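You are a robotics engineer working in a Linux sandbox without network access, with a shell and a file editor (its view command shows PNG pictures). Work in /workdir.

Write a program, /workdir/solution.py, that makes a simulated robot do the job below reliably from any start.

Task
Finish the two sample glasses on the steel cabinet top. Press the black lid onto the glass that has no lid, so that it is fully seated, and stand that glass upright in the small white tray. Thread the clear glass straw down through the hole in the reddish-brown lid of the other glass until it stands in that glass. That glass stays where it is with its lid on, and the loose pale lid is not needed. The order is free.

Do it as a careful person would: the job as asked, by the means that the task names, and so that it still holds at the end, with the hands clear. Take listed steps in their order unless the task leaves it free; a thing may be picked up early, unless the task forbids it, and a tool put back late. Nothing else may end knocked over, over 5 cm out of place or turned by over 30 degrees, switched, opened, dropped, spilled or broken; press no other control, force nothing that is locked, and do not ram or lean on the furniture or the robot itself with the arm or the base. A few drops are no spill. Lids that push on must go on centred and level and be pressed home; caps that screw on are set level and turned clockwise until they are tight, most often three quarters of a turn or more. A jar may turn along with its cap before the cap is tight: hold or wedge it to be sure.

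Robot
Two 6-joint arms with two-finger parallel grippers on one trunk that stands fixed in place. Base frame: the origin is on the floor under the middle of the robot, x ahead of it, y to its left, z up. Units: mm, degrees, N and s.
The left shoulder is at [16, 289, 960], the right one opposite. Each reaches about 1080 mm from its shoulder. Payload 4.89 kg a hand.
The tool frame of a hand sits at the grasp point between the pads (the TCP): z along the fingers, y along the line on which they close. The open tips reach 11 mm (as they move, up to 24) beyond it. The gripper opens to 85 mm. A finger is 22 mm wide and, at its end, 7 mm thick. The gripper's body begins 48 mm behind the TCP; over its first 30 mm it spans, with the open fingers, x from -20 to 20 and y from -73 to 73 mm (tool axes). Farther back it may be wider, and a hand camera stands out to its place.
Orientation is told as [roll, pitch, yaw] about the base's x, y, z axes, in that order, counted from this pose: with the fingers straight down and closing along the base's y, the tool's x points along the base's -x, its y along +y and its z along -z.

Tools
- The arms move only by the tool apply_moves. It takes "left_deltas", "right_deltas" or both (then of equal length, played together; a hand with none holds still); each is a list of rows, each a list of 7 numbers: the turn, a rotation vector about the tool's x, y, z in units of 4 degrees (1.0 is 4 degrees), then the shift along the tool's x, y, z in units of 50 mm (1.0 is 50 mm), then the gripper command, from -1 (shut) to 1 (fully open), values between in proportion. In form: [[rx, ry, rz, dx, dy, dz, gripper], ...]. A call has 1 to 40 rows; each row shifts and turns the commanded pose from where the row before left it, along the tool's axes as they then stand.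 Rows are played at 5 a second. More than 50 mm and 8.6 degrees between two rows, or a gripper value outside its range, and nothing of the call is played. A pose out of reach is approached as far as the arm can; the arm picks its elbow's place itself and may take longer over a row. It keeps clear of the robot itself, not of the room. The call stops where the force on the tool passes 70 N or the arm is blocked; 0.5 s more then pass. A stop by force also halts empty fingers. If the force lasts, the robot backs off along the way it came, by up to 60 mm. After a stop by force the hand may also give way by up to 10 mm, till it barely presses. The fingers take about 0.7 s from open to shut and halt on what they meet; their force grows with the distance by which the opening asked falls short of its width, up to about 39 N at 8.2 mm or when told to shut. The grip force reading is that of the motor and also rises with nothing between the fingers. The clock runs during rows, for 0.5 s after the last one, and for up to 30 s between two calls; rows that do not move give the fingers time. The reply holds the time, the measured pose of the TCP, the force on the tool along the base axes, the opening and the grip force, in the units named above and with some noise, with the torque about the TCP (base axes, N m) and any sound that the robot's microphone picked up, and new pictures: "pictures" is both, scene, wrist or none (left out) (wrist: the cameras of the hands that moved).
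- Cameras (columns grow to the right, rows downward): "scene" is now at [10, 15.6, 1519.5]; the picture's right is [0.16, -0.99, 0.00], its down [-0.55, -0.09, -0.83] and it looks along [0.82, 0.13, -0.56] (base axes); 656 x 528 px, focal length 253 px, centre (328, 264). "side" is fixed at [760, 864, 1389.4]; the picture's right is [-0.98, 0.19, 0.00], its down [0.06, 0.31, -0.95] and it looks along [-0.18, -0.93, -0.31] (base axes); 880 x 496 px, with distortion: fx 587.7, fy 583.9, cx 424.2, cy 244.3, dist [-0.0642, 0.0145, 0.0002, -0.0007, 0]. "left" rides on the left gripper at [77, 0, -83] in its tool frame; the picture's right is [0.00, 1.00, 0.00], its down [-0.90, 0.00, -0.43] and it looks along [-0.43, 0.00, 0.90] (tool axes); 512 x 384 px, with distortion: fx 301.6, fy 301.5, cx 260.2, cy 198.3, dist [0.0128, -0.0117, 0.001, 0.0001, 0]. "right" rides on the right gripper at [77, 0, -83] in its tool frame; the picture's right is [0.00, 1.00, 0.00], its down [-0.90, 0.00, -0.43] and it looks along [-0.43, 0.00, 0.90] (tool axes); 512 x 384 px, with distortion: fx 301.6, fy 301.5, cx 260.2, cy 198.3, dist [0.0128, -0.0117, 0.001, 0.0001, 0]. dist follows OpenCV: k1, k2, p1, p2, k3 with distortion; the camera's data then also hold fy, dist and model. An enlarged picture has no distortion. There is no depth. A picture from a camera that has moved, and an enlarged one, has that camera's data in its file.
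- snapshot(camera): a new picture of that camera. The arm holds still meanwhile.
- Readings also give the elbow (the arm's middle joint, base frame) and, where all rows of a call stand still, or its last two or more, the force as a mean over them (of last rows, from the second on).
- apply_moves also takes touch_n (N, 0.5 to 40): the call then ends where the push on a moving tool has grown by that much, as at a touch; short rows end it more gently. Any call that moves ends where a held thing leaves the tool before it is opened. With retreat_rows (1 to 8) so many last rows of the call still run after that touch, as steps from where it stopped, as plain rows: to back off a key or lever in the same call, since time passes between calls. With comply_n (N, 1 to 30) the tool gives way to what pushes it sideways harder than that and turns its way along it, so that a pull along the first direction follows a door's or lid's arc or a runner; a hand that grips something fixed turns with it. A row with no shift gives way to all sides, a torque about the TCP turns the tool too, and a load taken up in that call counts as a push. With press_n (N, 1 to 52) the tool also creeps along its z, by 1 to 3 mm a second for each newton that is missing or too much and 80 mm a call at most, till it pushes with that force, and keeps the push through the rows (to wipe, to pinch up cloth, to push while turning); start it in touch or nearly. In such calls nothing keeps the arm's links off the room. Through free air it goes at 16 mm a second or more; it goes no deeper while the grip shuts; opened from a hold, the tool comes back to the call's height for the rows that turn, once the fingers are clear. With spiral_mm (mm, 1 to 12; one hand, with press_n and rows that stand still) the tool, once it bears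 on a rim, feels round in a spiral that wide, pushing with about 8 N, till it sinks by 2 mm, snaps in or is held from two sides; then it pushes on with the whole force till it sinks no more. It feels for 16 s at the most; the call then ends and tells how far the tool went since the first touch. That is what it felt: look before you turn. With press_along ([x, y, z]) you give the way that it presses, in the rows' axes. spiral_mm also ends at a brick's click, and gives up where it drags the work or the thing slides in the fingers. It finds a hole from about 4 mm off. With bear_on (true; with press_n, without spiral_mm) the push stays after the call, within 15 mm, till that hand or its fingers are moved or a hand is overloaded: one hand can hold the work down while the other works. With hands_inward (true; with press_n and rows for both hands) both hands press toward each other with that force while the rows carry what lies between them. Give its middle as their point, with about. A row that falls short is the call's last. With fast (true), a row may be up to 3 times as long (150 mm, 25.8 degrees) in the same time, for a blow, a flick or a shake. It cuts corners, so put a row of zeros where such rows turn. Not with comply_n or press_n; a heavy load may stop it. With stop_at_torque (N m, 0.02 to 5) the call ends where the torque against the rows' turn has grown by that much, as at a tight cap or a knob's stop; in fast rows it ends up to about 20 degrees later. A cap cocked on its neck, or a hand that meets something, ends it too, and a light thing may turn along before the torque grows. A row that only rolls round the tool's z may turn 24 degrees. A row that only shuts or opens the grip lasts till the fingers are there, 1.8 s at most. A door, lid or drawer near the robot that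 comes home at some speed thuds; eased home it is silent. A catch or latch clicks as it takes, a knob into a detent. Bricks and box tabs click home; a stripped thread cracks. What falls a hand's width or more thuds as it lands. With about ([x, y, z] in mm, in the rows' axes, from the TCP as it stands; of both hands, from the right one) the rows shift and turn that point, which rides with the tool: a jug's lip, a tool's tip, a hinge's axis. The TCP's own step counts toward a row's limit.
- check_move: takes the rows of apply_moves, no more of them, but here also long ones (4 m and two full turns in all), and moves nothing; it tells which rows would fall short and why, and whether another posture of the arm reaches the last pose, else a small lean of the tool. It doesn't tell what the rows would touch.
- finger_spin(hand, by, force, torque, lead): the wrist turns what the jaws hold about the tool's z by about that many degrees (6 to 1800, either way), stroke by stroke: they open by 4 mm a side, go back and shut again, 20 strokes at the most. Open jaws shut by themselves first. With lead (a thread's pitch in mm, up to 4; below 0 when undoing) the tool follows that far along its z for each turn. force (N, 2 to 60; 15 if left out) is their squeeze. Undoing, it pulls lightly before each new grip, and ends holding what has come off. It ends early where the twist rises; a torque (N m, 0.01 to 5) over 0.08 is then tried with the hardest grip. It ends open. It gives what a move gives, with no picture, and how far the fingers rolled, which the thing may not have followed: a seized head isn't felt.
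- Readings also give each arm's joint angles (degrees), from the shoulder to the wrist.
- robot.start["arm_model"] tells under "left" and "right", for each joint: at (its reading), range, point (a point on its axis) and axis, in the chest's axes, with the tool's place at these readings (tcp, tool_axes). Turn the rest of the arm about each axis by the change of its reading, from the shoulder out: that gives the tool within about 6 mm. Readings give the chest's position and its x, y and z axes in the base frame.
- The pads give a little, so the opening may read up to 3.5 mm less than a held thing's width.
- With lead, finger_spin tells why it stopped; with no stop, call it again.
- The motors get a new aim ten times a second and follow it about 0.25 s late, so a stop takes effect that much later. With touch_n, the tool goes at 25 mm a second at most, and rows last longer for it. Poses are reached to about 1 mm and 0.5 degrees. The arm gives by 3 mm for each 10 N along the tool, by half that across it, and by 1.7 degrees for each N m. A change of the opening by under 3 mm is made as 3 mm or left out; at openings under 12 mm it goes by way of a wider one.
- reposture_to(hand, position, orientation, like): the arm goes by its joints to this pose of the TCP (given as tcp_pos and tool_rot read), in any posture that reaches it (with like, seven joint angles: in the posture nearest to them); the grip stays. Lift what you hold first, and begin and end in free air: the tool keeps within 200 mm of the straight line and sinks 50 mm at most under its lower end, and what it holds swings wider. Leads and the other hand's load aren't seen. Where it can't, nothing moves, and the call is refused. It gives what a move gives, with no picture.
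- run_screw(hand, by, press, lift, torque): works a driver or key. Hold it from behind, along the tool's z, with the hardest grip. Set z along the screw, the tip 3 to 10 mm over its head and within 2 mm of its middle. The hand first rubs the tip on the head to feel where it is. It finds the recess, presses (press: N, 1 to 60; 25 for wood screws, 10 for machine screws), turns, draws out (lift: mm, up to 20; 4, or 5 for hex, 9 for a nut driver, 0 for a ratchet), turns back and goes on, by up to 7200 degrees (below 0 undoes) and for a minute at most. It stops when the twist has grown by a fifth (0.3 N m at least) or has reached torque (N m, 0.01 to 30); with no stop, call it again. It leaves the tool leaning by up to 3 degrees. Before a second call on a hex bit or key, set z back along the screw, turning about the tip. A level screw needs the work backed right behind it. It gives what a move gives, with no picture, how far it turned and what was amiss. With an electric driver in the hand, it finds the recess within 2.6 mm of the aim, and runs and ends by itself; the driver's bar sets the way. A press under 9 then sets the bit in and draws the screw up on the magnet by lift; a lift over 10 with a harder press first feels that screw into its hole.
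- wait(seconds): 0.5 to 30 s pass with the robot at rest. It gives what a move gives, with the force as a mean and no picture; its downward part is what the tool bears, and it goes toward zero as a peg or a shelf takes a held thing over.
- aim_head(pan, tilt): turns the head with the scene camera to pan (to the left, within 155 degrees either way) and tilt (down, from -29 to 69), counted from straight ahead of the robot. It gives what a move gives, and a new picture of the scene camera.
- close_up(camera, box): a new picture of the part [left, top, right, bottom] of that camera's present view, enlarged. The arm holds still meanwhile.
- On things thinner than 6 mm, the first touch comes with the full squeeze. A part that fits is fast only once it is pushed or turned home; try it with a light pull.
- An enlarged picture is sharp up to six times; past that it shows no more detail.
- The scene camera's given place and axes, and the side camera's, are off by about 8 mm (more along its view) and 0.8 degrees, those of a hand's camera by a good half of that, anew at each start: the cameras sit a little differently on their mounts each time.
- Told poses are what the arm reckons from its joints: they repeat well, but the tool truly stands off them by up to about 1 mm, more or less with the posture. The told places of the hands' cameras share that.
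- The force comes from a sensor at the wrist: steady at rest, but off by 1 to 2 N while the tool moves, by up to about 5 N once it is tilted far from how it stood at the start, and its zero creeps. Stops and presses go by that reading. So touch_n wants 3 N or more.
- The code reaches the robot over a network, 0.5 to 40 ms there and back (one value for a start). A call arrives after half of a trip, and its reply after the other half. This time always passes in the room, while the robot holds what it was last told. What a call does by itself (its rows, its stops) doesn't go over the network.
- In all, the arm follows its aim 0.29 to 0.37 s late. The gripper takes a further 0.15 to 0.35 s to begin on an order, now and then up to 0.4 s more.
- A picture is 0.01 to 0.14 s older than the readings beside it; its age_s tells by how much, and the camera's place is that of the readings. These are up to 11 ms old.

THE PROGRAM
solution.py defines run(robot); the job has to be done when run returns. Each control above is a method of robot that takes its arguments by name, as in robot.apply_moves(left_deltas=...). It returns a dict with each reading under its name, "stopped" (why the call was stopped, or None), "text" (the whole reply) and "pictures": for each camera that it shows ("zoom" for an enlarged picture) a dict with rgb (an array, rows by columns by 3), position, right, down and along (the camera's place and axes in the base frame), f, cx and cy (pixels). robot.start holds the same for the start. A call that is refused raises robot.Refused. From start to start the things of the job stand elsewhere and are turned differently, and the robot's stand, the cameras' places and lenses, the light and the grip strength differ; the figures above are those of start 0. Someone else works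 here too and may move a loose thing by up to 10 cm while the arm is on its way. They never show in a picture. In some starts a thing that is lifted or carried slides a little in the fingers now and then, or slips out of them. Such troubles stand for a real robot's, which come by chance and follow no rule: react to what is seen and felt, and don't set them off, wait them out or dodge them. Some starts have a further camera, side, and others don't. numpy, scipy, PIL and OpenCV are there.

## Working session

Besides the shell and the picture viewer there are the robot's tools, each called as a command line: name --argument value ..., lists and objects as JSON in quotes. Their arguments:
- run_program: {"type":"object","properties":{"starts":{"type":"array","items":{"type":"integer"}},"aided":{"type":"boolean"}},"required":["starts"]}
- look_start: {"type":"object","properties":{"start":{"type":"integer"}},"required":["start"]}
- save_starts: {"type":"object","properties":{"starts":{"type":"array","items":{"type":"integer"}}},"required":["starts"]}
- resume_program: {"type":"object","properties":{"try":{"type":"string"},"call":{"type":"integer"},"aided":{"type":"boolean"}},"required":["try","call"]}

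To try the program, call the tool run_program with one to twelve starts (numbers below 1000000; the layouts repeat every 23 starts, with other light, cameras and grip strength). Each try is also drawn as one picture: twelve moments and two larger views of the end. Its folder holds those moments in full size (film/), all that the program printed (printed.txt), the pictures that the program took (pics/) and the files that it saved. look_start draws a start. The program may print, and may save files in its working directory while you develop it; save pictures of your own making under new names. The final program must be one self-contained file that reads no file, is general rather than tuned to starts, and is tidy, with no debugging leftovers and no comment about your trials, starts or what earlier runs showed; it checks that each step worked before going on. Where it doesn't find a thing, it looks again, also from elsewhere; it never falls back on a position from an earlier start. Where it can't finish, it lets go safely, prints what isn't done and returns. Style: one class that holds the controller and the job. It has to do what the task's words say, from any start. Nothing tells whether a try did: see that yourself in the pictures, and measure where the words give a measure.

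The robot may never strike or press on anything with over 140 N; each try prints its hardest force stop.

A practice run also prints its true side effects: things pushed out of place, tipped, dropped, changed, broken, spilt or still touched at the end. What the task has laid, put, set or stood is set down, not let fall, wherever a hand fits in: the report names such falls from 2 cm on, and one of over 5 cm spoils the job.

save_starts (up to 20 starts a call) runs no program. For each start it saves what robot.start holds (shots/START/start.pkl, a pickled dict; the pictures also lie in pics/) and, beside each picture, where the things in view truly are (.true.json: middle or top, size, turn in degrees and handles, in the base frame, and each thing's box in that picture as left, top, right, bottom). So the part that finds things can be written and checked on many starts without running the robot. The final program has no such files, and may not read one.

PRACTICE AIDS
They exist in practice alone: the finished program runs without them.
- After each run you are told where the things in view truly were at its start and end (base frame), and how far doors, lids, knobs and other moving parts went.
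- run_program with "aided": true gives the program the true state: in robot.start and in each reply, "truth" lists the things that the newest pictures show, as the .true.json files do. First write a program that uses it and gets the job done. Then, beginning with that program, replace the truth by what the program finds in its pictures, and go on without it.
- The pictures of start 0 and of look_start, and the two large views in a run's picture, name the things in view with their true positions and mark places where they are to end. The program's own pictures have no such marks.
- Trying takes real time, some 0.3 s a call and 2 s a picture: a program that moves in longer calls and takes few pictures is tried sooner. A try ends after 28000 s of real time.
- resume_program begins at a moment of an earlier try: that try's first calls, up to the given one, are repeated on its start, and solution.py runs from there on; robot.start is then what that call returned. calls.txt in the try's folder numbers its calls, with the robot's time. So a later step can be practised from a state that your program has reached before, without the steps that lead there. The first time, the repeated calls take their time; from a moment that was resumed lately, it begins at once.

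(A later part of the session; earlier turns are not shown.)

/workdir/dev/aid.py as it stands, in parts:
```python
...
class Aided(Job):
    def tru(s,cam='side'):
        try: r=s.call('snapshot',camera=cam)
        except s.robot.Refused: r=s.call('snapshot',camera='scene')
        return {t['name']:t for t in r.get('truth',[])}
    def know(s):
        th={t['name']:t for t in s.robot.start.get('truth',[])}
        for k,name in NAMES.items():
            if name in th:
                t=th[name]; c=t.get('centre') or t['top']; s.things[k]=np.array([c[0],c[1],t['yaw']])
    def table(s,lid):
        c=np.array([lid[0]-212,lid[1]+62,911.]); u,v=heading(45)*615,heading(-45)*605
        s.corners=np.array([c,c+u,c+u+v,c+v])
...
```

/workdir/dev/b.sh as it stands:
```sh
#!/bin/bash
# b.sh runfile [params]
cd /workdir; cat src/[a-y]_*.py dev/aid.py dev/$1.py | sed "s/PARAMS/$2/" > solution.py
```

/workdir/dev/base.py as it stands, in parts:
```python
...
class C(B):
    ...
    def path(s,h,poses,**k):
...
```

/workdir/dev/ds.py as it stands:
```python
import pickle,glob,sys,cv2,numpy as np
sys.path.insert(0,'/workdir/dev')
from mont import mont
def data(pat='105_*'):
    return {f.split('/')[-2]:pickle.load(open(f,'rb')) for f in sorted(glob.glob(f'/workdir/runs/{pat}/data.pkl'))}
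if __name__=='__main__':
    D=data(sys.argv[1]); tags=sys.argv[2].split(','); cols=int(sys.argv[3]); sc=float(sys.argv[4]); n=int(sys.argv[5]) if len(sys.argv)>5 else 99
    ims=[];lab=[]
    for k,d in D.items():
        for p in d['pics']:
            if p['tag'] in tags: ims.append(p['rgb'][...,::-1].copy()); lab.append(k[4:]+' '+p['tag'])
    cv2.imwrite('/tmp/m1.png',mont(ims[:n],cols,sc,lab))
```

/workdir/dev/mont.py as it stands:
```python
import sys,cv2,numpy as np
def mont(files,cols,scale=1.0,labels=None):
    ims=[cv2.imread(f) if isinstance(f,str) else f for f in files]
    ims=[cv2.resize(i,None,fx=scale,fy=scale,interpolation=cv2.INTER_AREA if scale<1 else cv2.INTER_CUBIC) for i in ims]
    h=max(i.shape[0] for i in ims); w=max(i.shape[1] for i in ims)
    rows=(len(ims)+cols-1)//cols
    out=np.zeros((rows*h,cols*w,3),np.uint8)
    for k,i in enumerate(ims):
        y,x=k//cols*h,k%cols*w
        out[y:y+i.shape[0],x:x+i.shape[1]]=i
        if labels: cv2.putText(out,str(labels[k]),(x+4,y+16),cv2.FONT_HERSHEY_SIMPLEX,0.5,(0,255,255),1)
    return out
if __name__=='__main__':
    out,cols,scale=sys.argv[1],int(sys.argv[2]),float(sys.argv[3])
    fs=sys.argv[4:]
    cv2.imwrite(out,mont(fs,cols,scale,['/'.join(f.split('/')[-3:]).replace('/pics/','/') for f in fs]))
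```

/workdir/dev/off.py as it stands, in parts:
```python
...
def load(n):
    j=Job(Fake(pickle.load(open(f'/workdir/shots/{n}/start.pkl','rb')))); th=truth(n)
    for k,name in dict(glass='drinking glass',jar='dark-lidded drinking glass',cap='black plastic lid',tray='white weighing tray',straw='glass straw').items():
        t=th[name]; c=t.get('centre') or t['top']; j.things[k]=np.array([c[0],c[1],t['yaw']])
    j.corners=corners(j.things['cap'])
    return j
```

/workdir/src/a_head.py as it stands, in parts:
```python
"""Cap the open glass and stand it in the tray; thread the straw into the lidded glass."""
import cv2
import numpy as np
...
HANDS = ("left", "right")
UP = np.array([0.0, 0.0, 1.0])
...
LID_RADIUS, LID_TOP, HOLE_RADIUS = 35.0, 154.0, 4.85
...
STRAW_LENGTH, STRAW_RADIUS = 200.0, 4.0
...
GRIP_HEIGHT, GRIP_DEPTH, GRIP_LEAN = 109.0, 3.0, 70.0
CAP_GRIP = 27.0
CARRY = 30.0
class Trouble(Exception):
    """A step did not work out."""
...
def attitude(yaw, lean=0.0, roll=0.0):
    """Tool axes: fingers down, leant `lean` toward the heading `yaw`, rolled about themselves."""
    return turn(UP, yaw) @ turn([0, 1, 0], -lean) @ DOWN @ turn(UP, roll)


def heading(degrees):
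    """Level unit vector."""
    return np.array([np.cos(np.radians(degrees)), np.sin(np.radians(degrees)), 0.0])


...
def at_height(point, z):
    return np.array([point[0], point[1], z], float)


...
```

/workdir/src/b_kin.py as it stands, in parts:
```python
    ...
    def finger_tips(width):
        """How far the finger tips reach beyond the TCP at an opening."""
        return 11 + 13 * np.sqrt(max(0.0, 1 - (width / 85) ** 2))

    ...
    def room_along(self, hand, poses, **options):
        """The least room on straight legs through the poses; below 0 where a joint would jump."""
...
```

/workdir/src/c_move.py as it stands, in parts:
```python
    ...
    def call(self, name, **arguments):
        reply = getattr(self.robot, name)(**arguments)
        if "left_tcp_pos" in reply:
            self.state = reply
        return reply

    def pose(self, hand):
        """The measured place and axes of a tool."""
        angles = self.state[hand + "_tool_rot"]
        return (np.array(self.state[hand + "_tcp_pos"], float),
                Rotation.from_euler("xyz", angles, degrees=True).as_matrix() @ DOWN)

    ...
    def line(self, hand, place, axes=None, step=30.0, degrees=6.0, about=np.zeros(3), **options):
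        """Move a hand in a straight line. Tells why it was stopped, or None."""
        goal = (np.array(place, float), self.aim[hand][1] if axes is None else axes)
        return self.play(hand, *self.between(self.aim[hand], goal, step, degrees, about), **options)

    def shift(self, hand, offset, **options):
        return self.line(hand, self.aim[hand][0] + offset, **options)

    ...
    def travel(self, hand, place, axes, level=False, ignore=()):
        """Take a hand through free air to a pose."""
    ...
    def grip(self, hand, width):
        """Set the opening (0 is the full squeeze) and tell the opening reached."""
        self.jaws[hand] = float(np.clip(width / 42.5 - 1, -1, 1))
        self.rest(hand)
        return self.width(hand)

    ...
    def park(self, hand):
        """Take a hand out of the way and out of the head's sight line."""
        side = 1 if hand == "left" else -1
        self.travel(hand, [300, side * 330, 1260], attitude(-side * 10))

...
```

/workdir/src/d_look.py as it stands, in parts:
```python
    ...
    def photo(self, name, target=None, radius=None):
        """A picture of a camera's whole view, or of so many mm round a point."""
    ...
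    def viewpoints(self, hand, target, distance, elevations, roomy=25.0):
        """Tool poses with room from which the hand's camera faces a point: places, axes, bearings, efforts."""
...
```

View /tmp/m1.png

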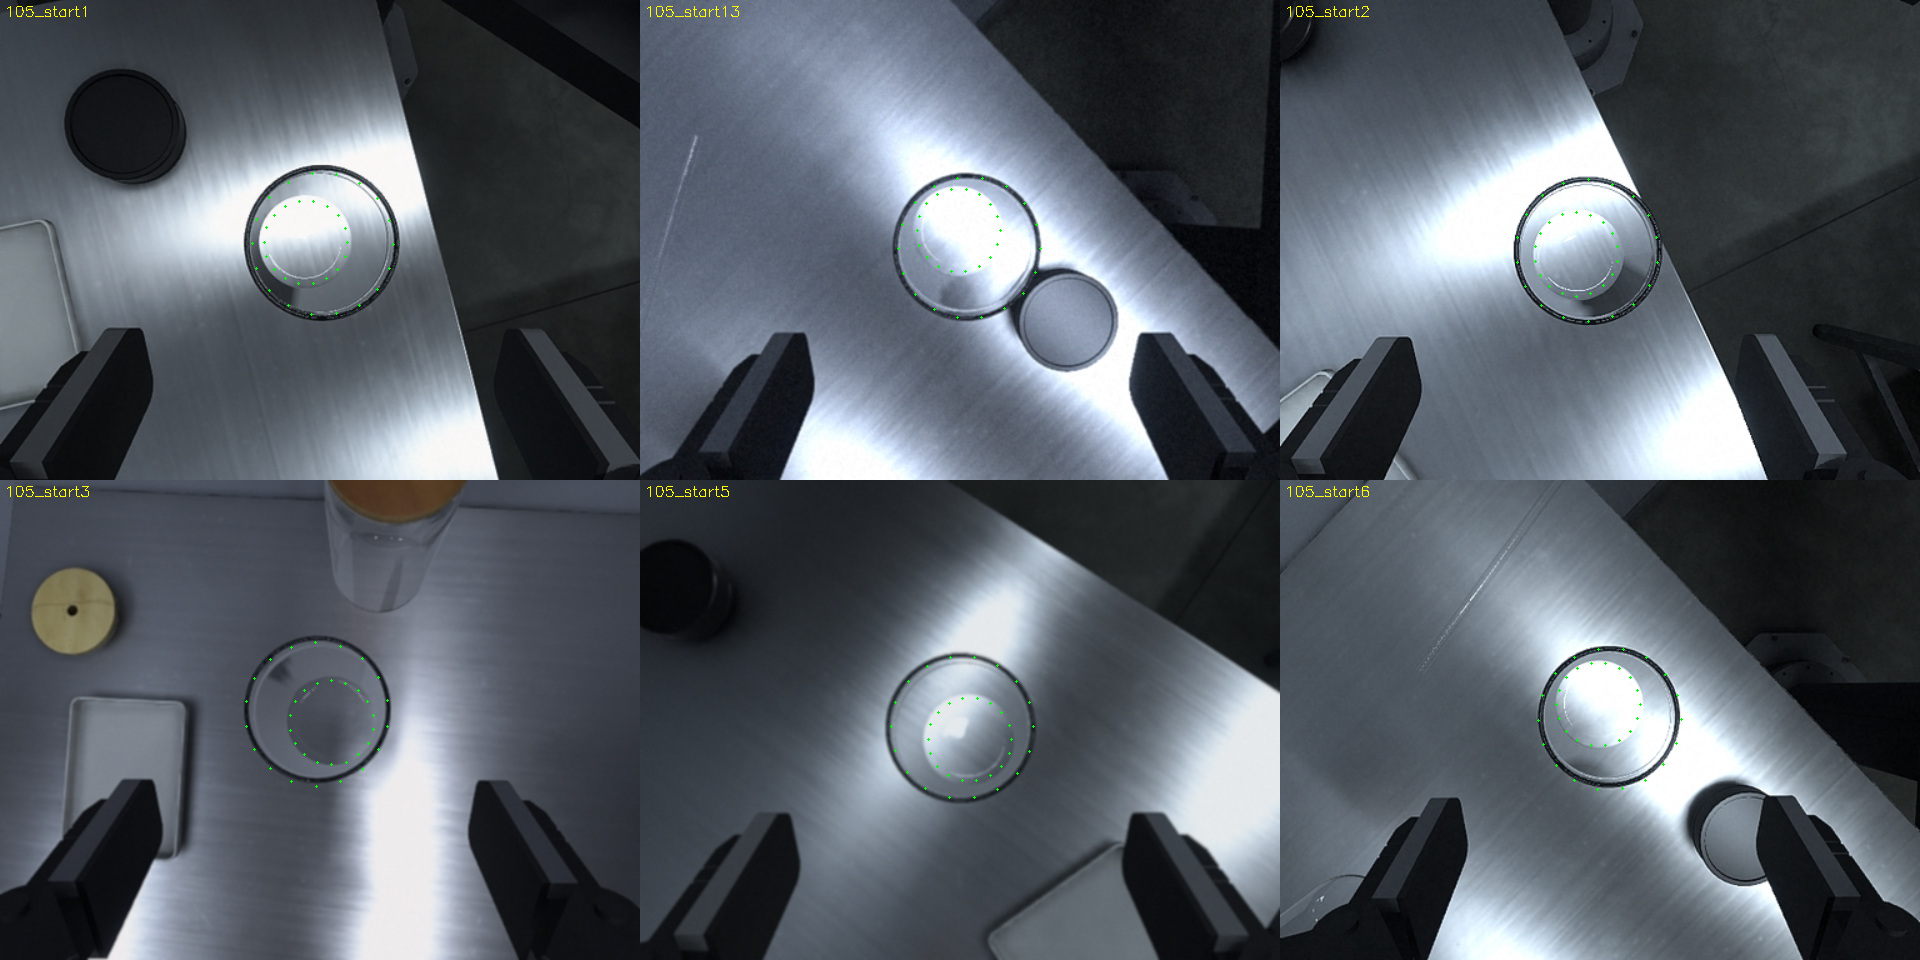

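```bash
cd /workdir; python dev/ds.py '105_*' straw 4 0.96
```

```text
(no output)
```

View /tmp/m1.png

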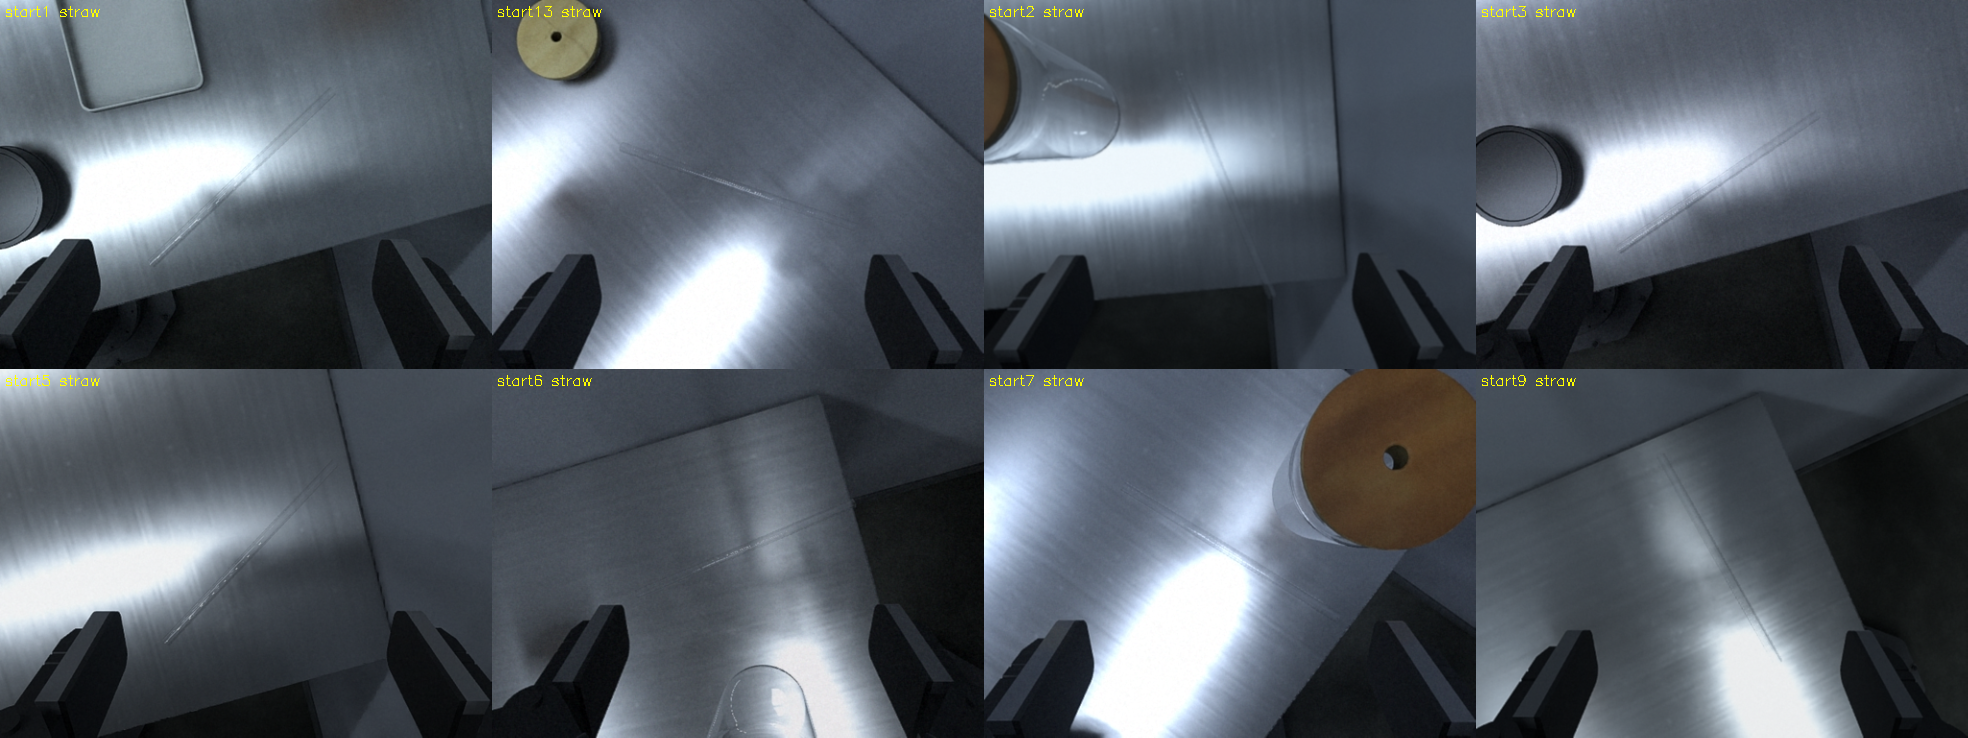

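```bash
cd /workdir; cat dev/pl.py; python - <<'E'
import sys; sys.path.insert(0,'dev')
from off import *
for n in range(23):
    j=load(n); T=j.things; print(n,*['%s %s'%(k,np.round(T[k]).astype(int)) for k in ('straw','jar','glass','tray')])
E
```

```text
import numpy as np,cv2,sys,glob
def plot(series,x,fn='/tmp/p.png',W=1300,H=130):
    ims=[]
    for name,ys in series:
        im=np.full((H,W,3),255,np.uint8); ys=np.atleast_2d(ys); lo,hi=ys.min(),ys.max()+1e-6
        X=60+(x-x.min())/(np.ptp(x))*(W-70)
        if lo<0<hi: y0=int(H-8-(0-lo)/(hi-lo)*(H-16)); cv2.line(im,(60,y0),(W,y0),(200,200,200))
        for y,c in zip(ys,[(200,0,0),(0,0,220),(0,140,0)]):
            cv2.polylines(im,[np.stack([X,H-8-(y-lo)/(hi-lo)*(H-16)],1).astype(np.int32)],False,c,1,cv2.LINE_AA)
        cv2.putText(im,'%.2f'%hi,(0,12),0,.4,(0,0,0)); cv2.putText(im,'%.2f'%lo,(0,H-4),0,.4,(0,0,0)); cv2.putText(im,name,(0,H//2),0,.45,(0,0,0)); im[-1]=0
        ims.append(im)
    im=np.full((20,W,3),255,np.uint8)
    for v in np.linspace(x.min(),x.max(),11): cv2.putText(im,'%.0f'%v,(int(50+(v-x.min())/np.ptp(x)*(W-80)),14),0,.4,(0,0,0))
    cv2.imwrite(fn,np.vstack(ims+[im]))
if __name__=='__main__':
    d=sorted(glob.glob('runs/*'))[-1]; a=np.load(glob.glob(d+'/**/log.npy',recursive=True)[0]).T
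    rel=(a[9]-a[8]); rel=np.unwrap(rel,period=360)
    plot([('dz',a[1]),('Fxy',a[2:4]),('Fz',a[4]),('Txy',a[5:7]),('Tz',a[7]),('g,rel',np.array([a[8]-a[8,0],rel-rel[0]])),('z,tilt',np.array([a[10]-1075,a[11]]))],np.arange(a.shape[1]).astype(float))
0 straw [578 -61 103] jar [ 711 -165 -178] glass [620 218  93] tray [ 831  170 -104]
1 straw [ 595 -148  164] jar [ 821 -176 -171] glass [501 147 151] tray [655 -12  43]
2 straw [ 729 -266   62] jar [ 697 -137  101] glass [ 619  246 -163] tray [ 831  127 -123]
3 straw [ 530 -171  154] jar [ 839 -140  -15] glass [771 -34 148] tray [843 121 -43]
4 straw [ 549  -92 -113] jar [858 -15  16] glass [ 511  127 -137] tray [824 235  56]
5 straw [ 677 -170  167] jar [ 847  144 -132] glass [612 239 145] tray [773 302 -65]
6 straw [ 653 -173 -127] jar [773 104 108] glass [572 -67 -12] tray [ 905  221 -100]
7 straw [ 627 -196 -131] jar [ 661 -271  105] glass [526 180  -4] tray [875  46 -80]
8 straw [ 682 -226   -3] jar [600  50 148] glass [447 127  84] tray [595 222 132]
9 straw [ 645 -246  -40] jar [734 -27 -11] glass [586 234  48] tray [708 304  20]
10 straw [ 562 -104 -126] jar [ 774 -152  -39] glass [605 116   3] tray [824 161 -80]
11 straw [ 697 -143 -145] jar [ 802 -162  119] glass [769  38 -31] tray [674 269  30]
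12 straw [ 591 -198  126] jar [ 795  -36 -139] glass [516 202 132] tray [690 161  55]
13 straw [ 769  -78 -109] jar [756 168 -17] glass [ 541 -101  117] tray [615 322 -42]
14 straw [534  56 149] jar [824 104 -29] glass [626  81 -45] tray [696 207  -5]
15 straw [605 -73 -43] jar [ 770 -181   -1] glass [816 167 -52] tray [667 246 -64]
16 straw [ 682 -187   73] jar [731  98 151] glass [575 190 117] tray [824 209 -38]
17 straw [ 540 -236  -51] jar [ 861   11 -157] glass [635 -14 103] tray [ 580  174 -111]
18 straw [ 559 -189  -29] jar [ 747 -135  172] glass [ 339    8 -115] tray [793 247  84]
19 straw [ 637 -218 -140] jar [737 -89   4] glass [571  93 119] tray [912 157 -85]
20 straw [ 535 -220  148] jar [ 785 -152  -46] glass [ 718  -87 -121] tray [800 150  -4]
21 straw [ 564 -220  163] jar [786 -31 165] glass [ 753 -173   50] tray [ 636  116 -124]
22 straw [612 -54 143] jar [ 657 -239   86] glass [669 269  41] tray [824 116  84]
```

```bash
cd /workdir; cat > src/g_straw.py <<'E'

    # ------------------------------------------------------------------ the straw

    def straw_grip(self, end, lean, roll):
        """The tool pose that pinches the lying straw near one end, and its pinched point in tool axes."""
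        straw = self.things["straw"]
        axes = attitude(straw[2] + end, lean, roll)
        tips = self.finger_tips(0)
        drop = tips * np.cos(np.radians(lean)) + FINGER_WIDTH / 2 * np.sin(np.radians(lean))
        point = at_height(straw, self.top + STRAW_RADIUS) - (STRAW_LENGTH / 2 - STRAW_GRIP) * heading(straw[2] + end)
        pinch = np.array([0, 0, tips - 3.0]) @ axes.T
        pinch[2] = STRAW_RADIUS - 1 - drop
        pinch += 0.3 * lean * heading(straw[2] + end + 180)
        return point - pinch, axes, pinch @ axes

    def plan_straw(self):
        """Hand, grip and upright attitude with the most room for threading the straw."""
        hole, plans = at_height(self.things["jar"], self.top + LID_TOP), []
        sunk = STRAW_LENGTH - STRAW_GRIP - LID_TOP + GLASS_FLOOR
        for hand, end, lean, roll in itertools.product(HANDS, (0, 180), (5, 15, 30), (0, 180)):
            place, axes, pinch = self.straw_grip(end, lean, roll)
            low = self.room_along(hand, [(place + 60 * UP, axes), (place, axes)], ignore=("straw", "table", "arm"), width=30)
            for yaw in range(-180, 180, 15) if low > 0 else ():
                upright = attitude(yaw, 90 - lean, 180 - roll)
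                poses = [(hole + z * UP - upright @ pinch, upright) for z in (STRAW_LENGTH + 10, sunk)]
                poses.append((poses[1][0] - 50 * upright[:, 2], upright))
                high = self.room_along(hand, poses, ignore=("straw", "arm"), width=30)
                side = -1 if hand == "left" else 1
                merit = (min(low, 22) + min(high, 12) + 3 * min(low, high, 8) - lean / 6 - 2 * (hand == "left")
                         - abs(yaw - side * 50) / 15)
                if high > 0:
                    plans.append((merit, hand, (end, lean, roll), upright))
        if not plans:
            raise Trouble("no hand has room to thread the straw")
        return max(plans, key=lambda plan: plan[0])[1:]

    def take_straw(self, hand, grip):
        place, axes, pinch = self.straw_grip(*grip)
        self.grip(hand, 30)
        self.travel(hand, place + 60 * UP, axes)
        self.line(hand, place + 6 * UP, step=12)
        if not self.line(hand, place - 6 * UP, step=1, touch_n=3):
            raise Trouble("the fingers did not reach the cabinet's top")
        print("touch", self.pose(hand)[0] - place, self.state[hand + "_wrist_force"])
        self.shift(hand, 1.5 * UP)
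        width = self.grip(hand, 0)
        print("straw width", width)
        along = heading(self.things.pop("straw")[2] + grip[0]) @ axes
        self.load[hand] = np.array([[*(pinch + s * along), 5] for s in np.linspace(0, STRAW_LENGTH - STRAW_GRIP - 5, 10)])
        self.shift(hand, 45 * UP, step=8)
        return pinch + (STRAW_LENGTH - STRAW_GRIP) * along
E
sed -i 's/^import cv2/import itertools\n\nimport cv2/; s/^STRAW_LENGTH, STRAW_RADIUS = .*/&\nGLASS_FLOOR, FINGER_WIDTH = 7.0, 22.0/; s/^CAP_GRIP = 27.0/CAP_GRIP, STRAW_GRIP = 27.0, 20.0/' src/a_head.py
cat > dev/p1.py <<'E'
import sys,time; sys.path.insert(0,'/workdir/dev')
from off import *
for n in range(23):
    j=load(n); j.things['glass']=j.things['tray']; del j.things['cap']; t=time.time()
    try:
        h,g,R=j.plan_straw(); print(n,h,g,round(np.degrees(np.arctan2(R[1,2],R[0,2]))),'%.1fs'%(time.time()-t))
    except Trouble as e: print(n,e)
E
python dev/p1.py
```

```text
0 right (0, 5, 180) 30 0.4s
1 right (0, 5, 180) 15 0.3s
2 right (0, 5, 180) 45 0.1s
3 left (0, 5, 180) -45 0.3s
4 right (0, 5, 180) 30 0.5s
5 right (180, 5, 180) 45 0.2s
6 right (180, 5, 180) 45 0.4s
7 right (0, 5, 180) 30 0.4s
8 right (0, 5, 0) 75 0.2s
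9 right (0, 5, 180) 45 0.2s
10 left (0, 5, 180) -45 0.4s
11 right (180, 5, 180) 15 0.2s
12 right (180, 5, 180) 45 0.3s
13 right (0, 5, 180) 45 0.2s
14 right (0, 5, 180) 45 0.3s
15 right (0, 5, 180) 30 0.3s
16 right (180, 15, 180) 45 0.2s
17 right (0, 5, 180) 45 0.3s
18 right (0, 5, 180) 30 0.3s
19 right (180, 5, 180) 45 0.2s
20 left (180, 5, 180) -45 0.2s
21 right (0, 5, 180) 45 0.3s
22 right (180, 5, 180) 30 0.2s
```

```bash
cd /workdir; cat > dev/r4.py <<'E'
import pickle,time
def run(robot):
    j=Aided(robot); j.know(); data=[]; info={}
    def shot(tag,cam,*a):
        p=j.photo(cam,*a); p['tag']=tag; p['pose']={h:j.pose(h) for h in HANDS}; data.append(p)
    j.table(j.things['cap'])
    j.park('right'); j.park('left')
    r=j.call('aim_head',pan=3,tilt=45); pic=r['pictures']['scene']
    j.mount['scene']=(np.array(pic['position']),np.column_stack([pic[k] for k in ('right','down','along')]))
    j.robot.start['truth']=r['truth']; j.know(); T=dict(j.things)
    s=at_height(T['straw'],915); shot('hs','scene',s,130)
    try:
      h='right'
      for el,rel in ((25,90),(45,90),(45,45),(45,0),(25,0),(65,90)):
        places,axes,b,e=j.viewpoints(h,s,300,(el,))
        if not len(places): continue
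        off=np.abs(np.abs((b[:,1]-T['straw'][2]+90)%180-90)-rel)
        k=np.argmin(off*10+e); j.travel(h,places[k],axes[k]); shot('s%d_%d'%(el,rel),h,s,110)
      j.park(h)
      h,g,up=j.plan_straw(); o=HANDS[h=='left']; print(h,g)
      tip=j.take_straw(h,g); hole=at_height(T['jar'],1065)
      j.travel(h,hole+12*UP-up@tip,up)
      t=j.tru(); print(t.get('glass straw'),hole)
      shot('hh','scene',hole+20*UP,45); done=[]
      for i in range(3):
        places,axes,b,e=j.viewpoints(o,hole+15*UP,230,((35,),(35,),(55,))[i])
        if not len(places): print('none'); continue
        if i==0: print(sorted(set(b[:,1].astype(int).tolist())))
        far=np.min([np.abs((b[:,1]-d+90)%180-90) for d in done],0) if done else 0*e
        k=np.argmax(far*4-e); done.append(b[k,1]); j.travel(o,places[k],axes[k]); shot('tip',o,hole+15*UP,40)
    finally:
        pickle.dump(dict(pics=data,things=T,mount=j.mount,lens=j.lens),open('data.pkl','wb'))
E
dev/b.sh r4
```

```text
(no output)
```

run_program --starts '[7,6,2,13,3,19]' --aided true

```text
start 7: the program ran to its end; ended at 70 s after 50 calls; force stops 0; side effects: none; picture: runs/106_start7/film.png
truly, at the start (base frame, mm): drinking glass middle [526.0, 180.0, 985.0], turned -4.0 degrees; white weighing tray top [875.0, 46.0, 913.0], turned -80.0 degrees; glass straw middle [627.0, -196.0, 915.0], turned -131.0 degrees; dark-lidded drinking glass middle [661.0, -271.0, 985.0], turned 105.0 degrees; black plastic lid middle [460.0, -35.0, 927.0], turned -45.0 degrees; dark bamboo lid middle [661.0, -271.0, 1058.0], turned 105.0 degrees
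truly, at the end (base frame, mm): drinking glass middle [526.0, 180.0, 985.0], turned -4.0 degrees; white weighing tray top [875.0, 46.0, 913.0], turned -80.0 degrees; glass straw middle [628.0, -195.0, 915.0], turned -131.0 degrees; dark-lidded drinking glass middle [661.0, -271.0, 985.0], turned 105.0 degrees; dark bamboo lid middle [661.0, -271.0, 1058.0], turned 105.0 degrees; black plastic lid middle [460.0, -35.0, 927.0], turned -45.0 degrees; weighing tray middle [875.0, 46.0, 917.0], turned -80.0 degrees; bamboo lid middle [986.0, -24.0, 919.0], turned -45.0 degrees
truly, parts that move: top supply cabinet drawer slides from 0 (shut) to 475 (open) mm: 0 at the start, 0 to 0 on the way, 0 at the end; second supply cabinet drawer slides from 0 (shut) to 475 (open) mm: 0 at the start, 0 to 0 on the way, 0 at the end
right (0, 5, 180)
touch [ 0.2   0.77 -0.97] [0.5, 0.5, 0.6]
straw width 7.7
{'name': 'glass straw', 'centre': [628.0, -195.0, 915.0], 'size': [200.0, 8.0, 8.0], 'yaw': -131.0, 'tilt': 0, 'foot_top_z': [911.0, 919.0]} [ 661. -271. 1065.]
[40, 60, 80, 100, 120, 140, 160]

start 6: the program ran to its end; ended at 80 s after 48 calls; force stops 0; side effects: none; picture: runs/106_start6/film.png
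truly, at the start (base frame, mm): drinking glass middle [572.0, -67.0, 985.0], turned -12.0 degrees; white weighing tray top [905.0, 221.0, 913.0], turned -100.0 degrees; glass straw middle [653.0, -173.0, 915.0], turned -127.0 degrees; dark-lidded drinking glass middle [773.0, 104.0, 985.0], turned 108.0 degrees; black plastic lid middle [460.0, 36.0, 927.0], turned -45.0 degrees
truly, at the end (base frame, mm): drinking glass middle [572.0, -67.0, 985.0], turned -12.0 degrees; white weighing tray top [905.0, 221.0, 913.0], turned -100.0 degrees; glass straw middle [714.0, -222.0, 915.0], turned -129.0 degrees; dark-lidded drinking glass middle [773.0, 104.0, 985.0], turned 108.0 degrees; dark bamboo lid middle [773.0, 104.0, 1058.0], turned 108.0 degrees; bamboo lid middle [875.0, 41.0, 919.0], turned -45.0 degrees; black plastic lid middle [460.0, 36.0, 927.0], turned -45.0 degrees; weighing tray middle [905.0, 221.0, 917.0], turned -100.0 degrees; top supply cabinet drawer middle [618.0, 160.0, 779.0], slid to 0.0 (shut 0.0, open 475.0)
truly, parts that move: top supply cabinet drawer slides from 0 (shut) to 475 (open) mm: 0 at the start, 0 to 0 on the way, 0 at the end; second supply cabinet drawer slides from 0 (shut) to 475 (open) mm: 0 at the start, 0 to 0 on the way, 0 at the end
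left (0, 5, 180)
touch [ 0.06  0.15 -0.57] [0.6, 0.4, 0.8]
straw width 0.0
{'name': 'glass straw', 'centre': [714.0, -222.0, 915.0], 'size': [200.0, 8.0, 8.0], 'yaw': -129.0, 'tilt': 92, 'foot_top_z': [911.0, 919.0]} [ 773.  104. 1065.]
[180, 200, 220, 240, 260]

start 2: the program crashed; ended at 49 s after 36 calls; force stops 0; side effects: straw is still touched; picture: runs/106_start2/film.png
truly, at the start (base frame, mm): drinking glass middle [619.0, 246.0, 985.0], turned -163.0 degrees; white weighing tray top [831.0, 127.0, 913.0], turned -123.0 degrees; glass straw middle [729.0, -266.0, 915.0], turned 62.0 degrees; dark-lidded drinking glass middle [697.0, -137.0, 985.0], turned 101.0 degrees; black plastic lid middle [530.0, -35.0, 927.0], turned -45.0 degrees; dark bamboo lid middle [697.0, -137.0, 1058.0], turned 101.0 degrees
truly, at the end (base frame, mm): drinking glass middle [619.0, 246.0, 985.0], turned -163.0 degrees; white weighing tray top [831.0, 127.0, 913.0], turned -123.0 degrees; glass straw middle [745.0, -243.0, 980.0], turned 62.0 degrees; dark-lidded drinking glass middle [697.0, -137.0, 985.0], turned 101.0 degrees; dark bamboo lid middle [697.0, -137.0, 1058.0], turned 101.0 degrees; black plastic lid middle [530.0, -35.0, 927.0], turned -45.0 degrees; bamboo lid middle [957.0, -18.0, 919.0], turned -45.0 degrees
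truly, parts that move: top supply cabinet drawer slides from 0 (shut) to 475 (open) mm: 0 at the start, 0 to 0 on the way, 0 at the end
right (0, 5, 180)
touch [ 0.71 -0.77 -1.57] [-1.0, 1.1, 0.6]
straw width 7.6
Traceback (most recent call last):
  File "solution.py", line 758, in run
    j.travel(h,hole+12*UP-up@tip,up)
    ~~~~~~~~^^^^^^^^^^^^^^^^^^^^^^^^
  File "solution.py", line 321, in travel
    raise Trouble(f"the {hand} hand did not get through: {stopped}")
<run_path>.Trouble: the right hand did not get through: stopped in row 4 (right hand): the arm was blocked; the commanded pose is now the measured one

start 13: the program ran to its end; ended at 81 s after 51 calls; force stops 0; side effects: straw is still touched; picture: runs/106_start13/film.png
truly, at the start (base frame, mm): drinking glass middle [541.0, -101.0, 985.0], turned 117.0 degrees; white weighing tray top [615.0, 322.0, 913.0], turned -42.0 degrees; glass straw middle [769.0, -78.0, 915.0], turned -109.0 degrees; dark-lidded drinking glass middle [756.0, 168.0, 985.0], turned -17.0 degrees; black plastic lid middle [460.0, -35.0, 927.0], turned -45.0 degrees
truly, at the end (base frame, mm): drinking glass middle [541.0, -101.0, 985.0], turned 117.0 degrees; white weighing tray top [615.0, 322.0, 913.0], turned -42.0 degrees; glass straw middle [757.0, 166.0, 1179.0], turned 172.0 degrees; dark-lidded drinking glass middle [756.0, 168.0, 985.0], turned -17.0 degrees; dark bamboo lid middle [756.0, 168.0, 1058.0], turned -17.0 degrees; weighing tray middle [615.0, 322.0, 917.0], turned -42.0 degrees; bamboo lid middle [892.0, 69.0, 919.0], turned -45.0 degrees
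truly, parts that move: top supply cabinet drawer slides from 0 (shut) to 475 (open) mm: 0 at the start, 0 to 0 on the way, 0 at the end; second supply cabinet drawer slides from 0 (shut) to 475 (open) mm: 0 at the start, 0 to 0 on the way, 0 at the end
right (0, 5, 180)
touch [ 0.25 -0.15 -1.57] [0.0, -0.5, 1.1]
straw width 7.6
{'name': 'glass straw', 'centre': [756.0, 166.0, 1179.0], 'size': [200.0, 8.0, 8.0], 'yaw': 176.0, 'tilt': 90, 'foot_top_z': [1079.0, 1279.0]} [ 756.  168. 1065.]
[60, 80, 100, 120, 140, 160, 180, 200, 220]

start 3: the program ran to its end; ended at 76 s after 47 calls; force stops 0; side effects: straw is still touched; picture: runs/106_start3/film.png
truly, at the start (base frame, mm): drinking glass middle [771.0, -34.0, 985.0], turned 148.0 degrees; white weighing tray top [843.0, 121.0, 913.0], turned -43.0 degrees; glass straw middle [530.0, -171.0, 915.0], turned 154.0 degrees; dark-lidded drinking glass middle [839.0, -140.0, 985.0], turned -15.0 degrees; black plastic lid middle [460.0, -35.0, 927.0], turned -45.0 degrees
truly, at the end (base frame, mm): drinking glass middle [771.0, -34.0, 985.0], turned 148.0 degrees; white weighing tray top [843.0, 121.0, 913.0], turned -43.0 degrees; glass straw middle [839.0, -141.0, 1177.0], turned 109.0 degrees; dark-lidded drinking glass middle [839.0, -140.0, 985.0], turned -15.0 degrees; dark bamboo lid middle [839.0, -140.0, 1058.0], turned -15.0 degrees; weighing tray middle [843.0, 121.0, 917.0], turned -43.0 degrees; bamboo lid middle [972.0, 68.0, 919.0], turned -45.0 degrees; black plastic lid middle [460.0, -35.0, 927.0], turned -45.0 degrees
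truly, parts that move: top supply cabinet drawer slides from 0 (shut) to 475 (open) mm: 0 at the start, 0 to 0 on the way, 0 at the end; second supply cabinet drawer slides from 0 (shut) to 475 (open) mm: 0 at the start, 0 to 0 on the way, 0 at the end
right (0, 5, 180)
touch [-0.2  -1.09 -1.77] [0.2, -0.8, 0.8]
straw width 7.6
{'name': 'glass straw', 'centre': [839.0, -141.0, 1177.0], 'size': [200.0, 8.0, 8.0], 'yaw': 113.0, 'tilt': 90, 'foot_top_z': [1077.0, 1277.0]} [ 839. -140. 1065.]
[60, 80, 100, 120, 140, 160]

start 19: the program ran to its end; ended at 72 s after 48 calls; force stops 0; side effects: straw is still touched; picture: runs/106_start19/film.png
truly, at the start (base frame, mm): drinking glass middle [571.0, 93.0, 985.0], turned 119.0 degrees; white weighing tray top [912.0, 157.0, 913.0], turned -85.0 degrees; glass straw middle [637.0, -218.0, 915.0], turned -140.0 degrees; dark-lidded drinking glass middle [737.0, -89.0, 985.0], turned 4.0 degrees; black plastic lid middle [460.0, -35.0, 927.0], turned -45.0 degrees
truly, at the end (base frame, mm): drinking glass middle [571.0, 93.0, 985.0], turned 119.0 degrees; white weighing tray top [912.0, 157.0, 913.0], turned -85.0 degrees; glass straw middle [737.0, -88.0, 1177.0], turned 52.0 degrees; dark-lidded drinking glass middle [737.0, -89.0, 985.0], turned 4.0 degrees; dark bamboo lid middle [737.0, -89.0, 1058.0], turned 4.0 degrees; black plastic lid middle [460.0, -35.0, 927.0], turned -45.0 degrees; weighing tray middle [912.0, 157.0, 917.0], turned -85.0 degrees; bamboo lid middle [979.0, -18.0, 919.0], turned -45.0 degrees; top supply cabinet drawer middle [619.0, 89.0, 779.0], slid to 0.0 (shut 0.0, open 475.0)
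truly, parts that move: top supply cabinet drawer slides from 0 (shut) to 475 (open) mm: 0 at the start, 0 to 0 on the way, 0 at the end
right (180, 5, 180)
touch [ 0.24 -0.66 -1.17] [-0.1, 0.7, 0.4]
straw width 7.8
{'name': 'glass straw', 'centre': [737.0, -88.0, 1177.0], 'size': [200.0, 8.0, 8.0], 'yaw': 50.0, 'tilt': 90, 'foot_top_z': [1076.0, 1277.0]} [ 737.  -89. 1065.]
[60, 80, 100, 120, 140, 160, 180]
```

```bash
cd /workdir; tail -8 runs/106_start2/calls.txt | cut -c1-330; echo; sed -n '28,42p' runs/106_start7/calls.txt | cut -c1-250; python dev/ds.py '106_*' hs,s25_90,s45_90,s45_45,s45_0,s25_0,s65_90 7 0.55 28
```

```text
29 38.2 s apply_moves
30 39.9 s apply_moves
31 42.8 s apply_moves
32 43.7 s apply_moves
33 45.3 s apply_moves
34 47.2 s apply_moves
35 47.4 s check_move
36 48.5 s apply_moves

28 32.3 s check_move
29 36.0 s apply_moves
30 37.7 s apply_moves
31 40.3 s apply_moves
32 41.2 s apply_moves
33 42.9 s apply_moves
34 44.7 s apply_moves
35 44.8 s check_move
36 50.7 s apply_moves
37 50.7 s snapshot
38 50.8 s close_up
39 50.8 s check_move
40 55.1 s apply_moves
41 56.0 s apply_moves
42 56.9 s apply_moves
```

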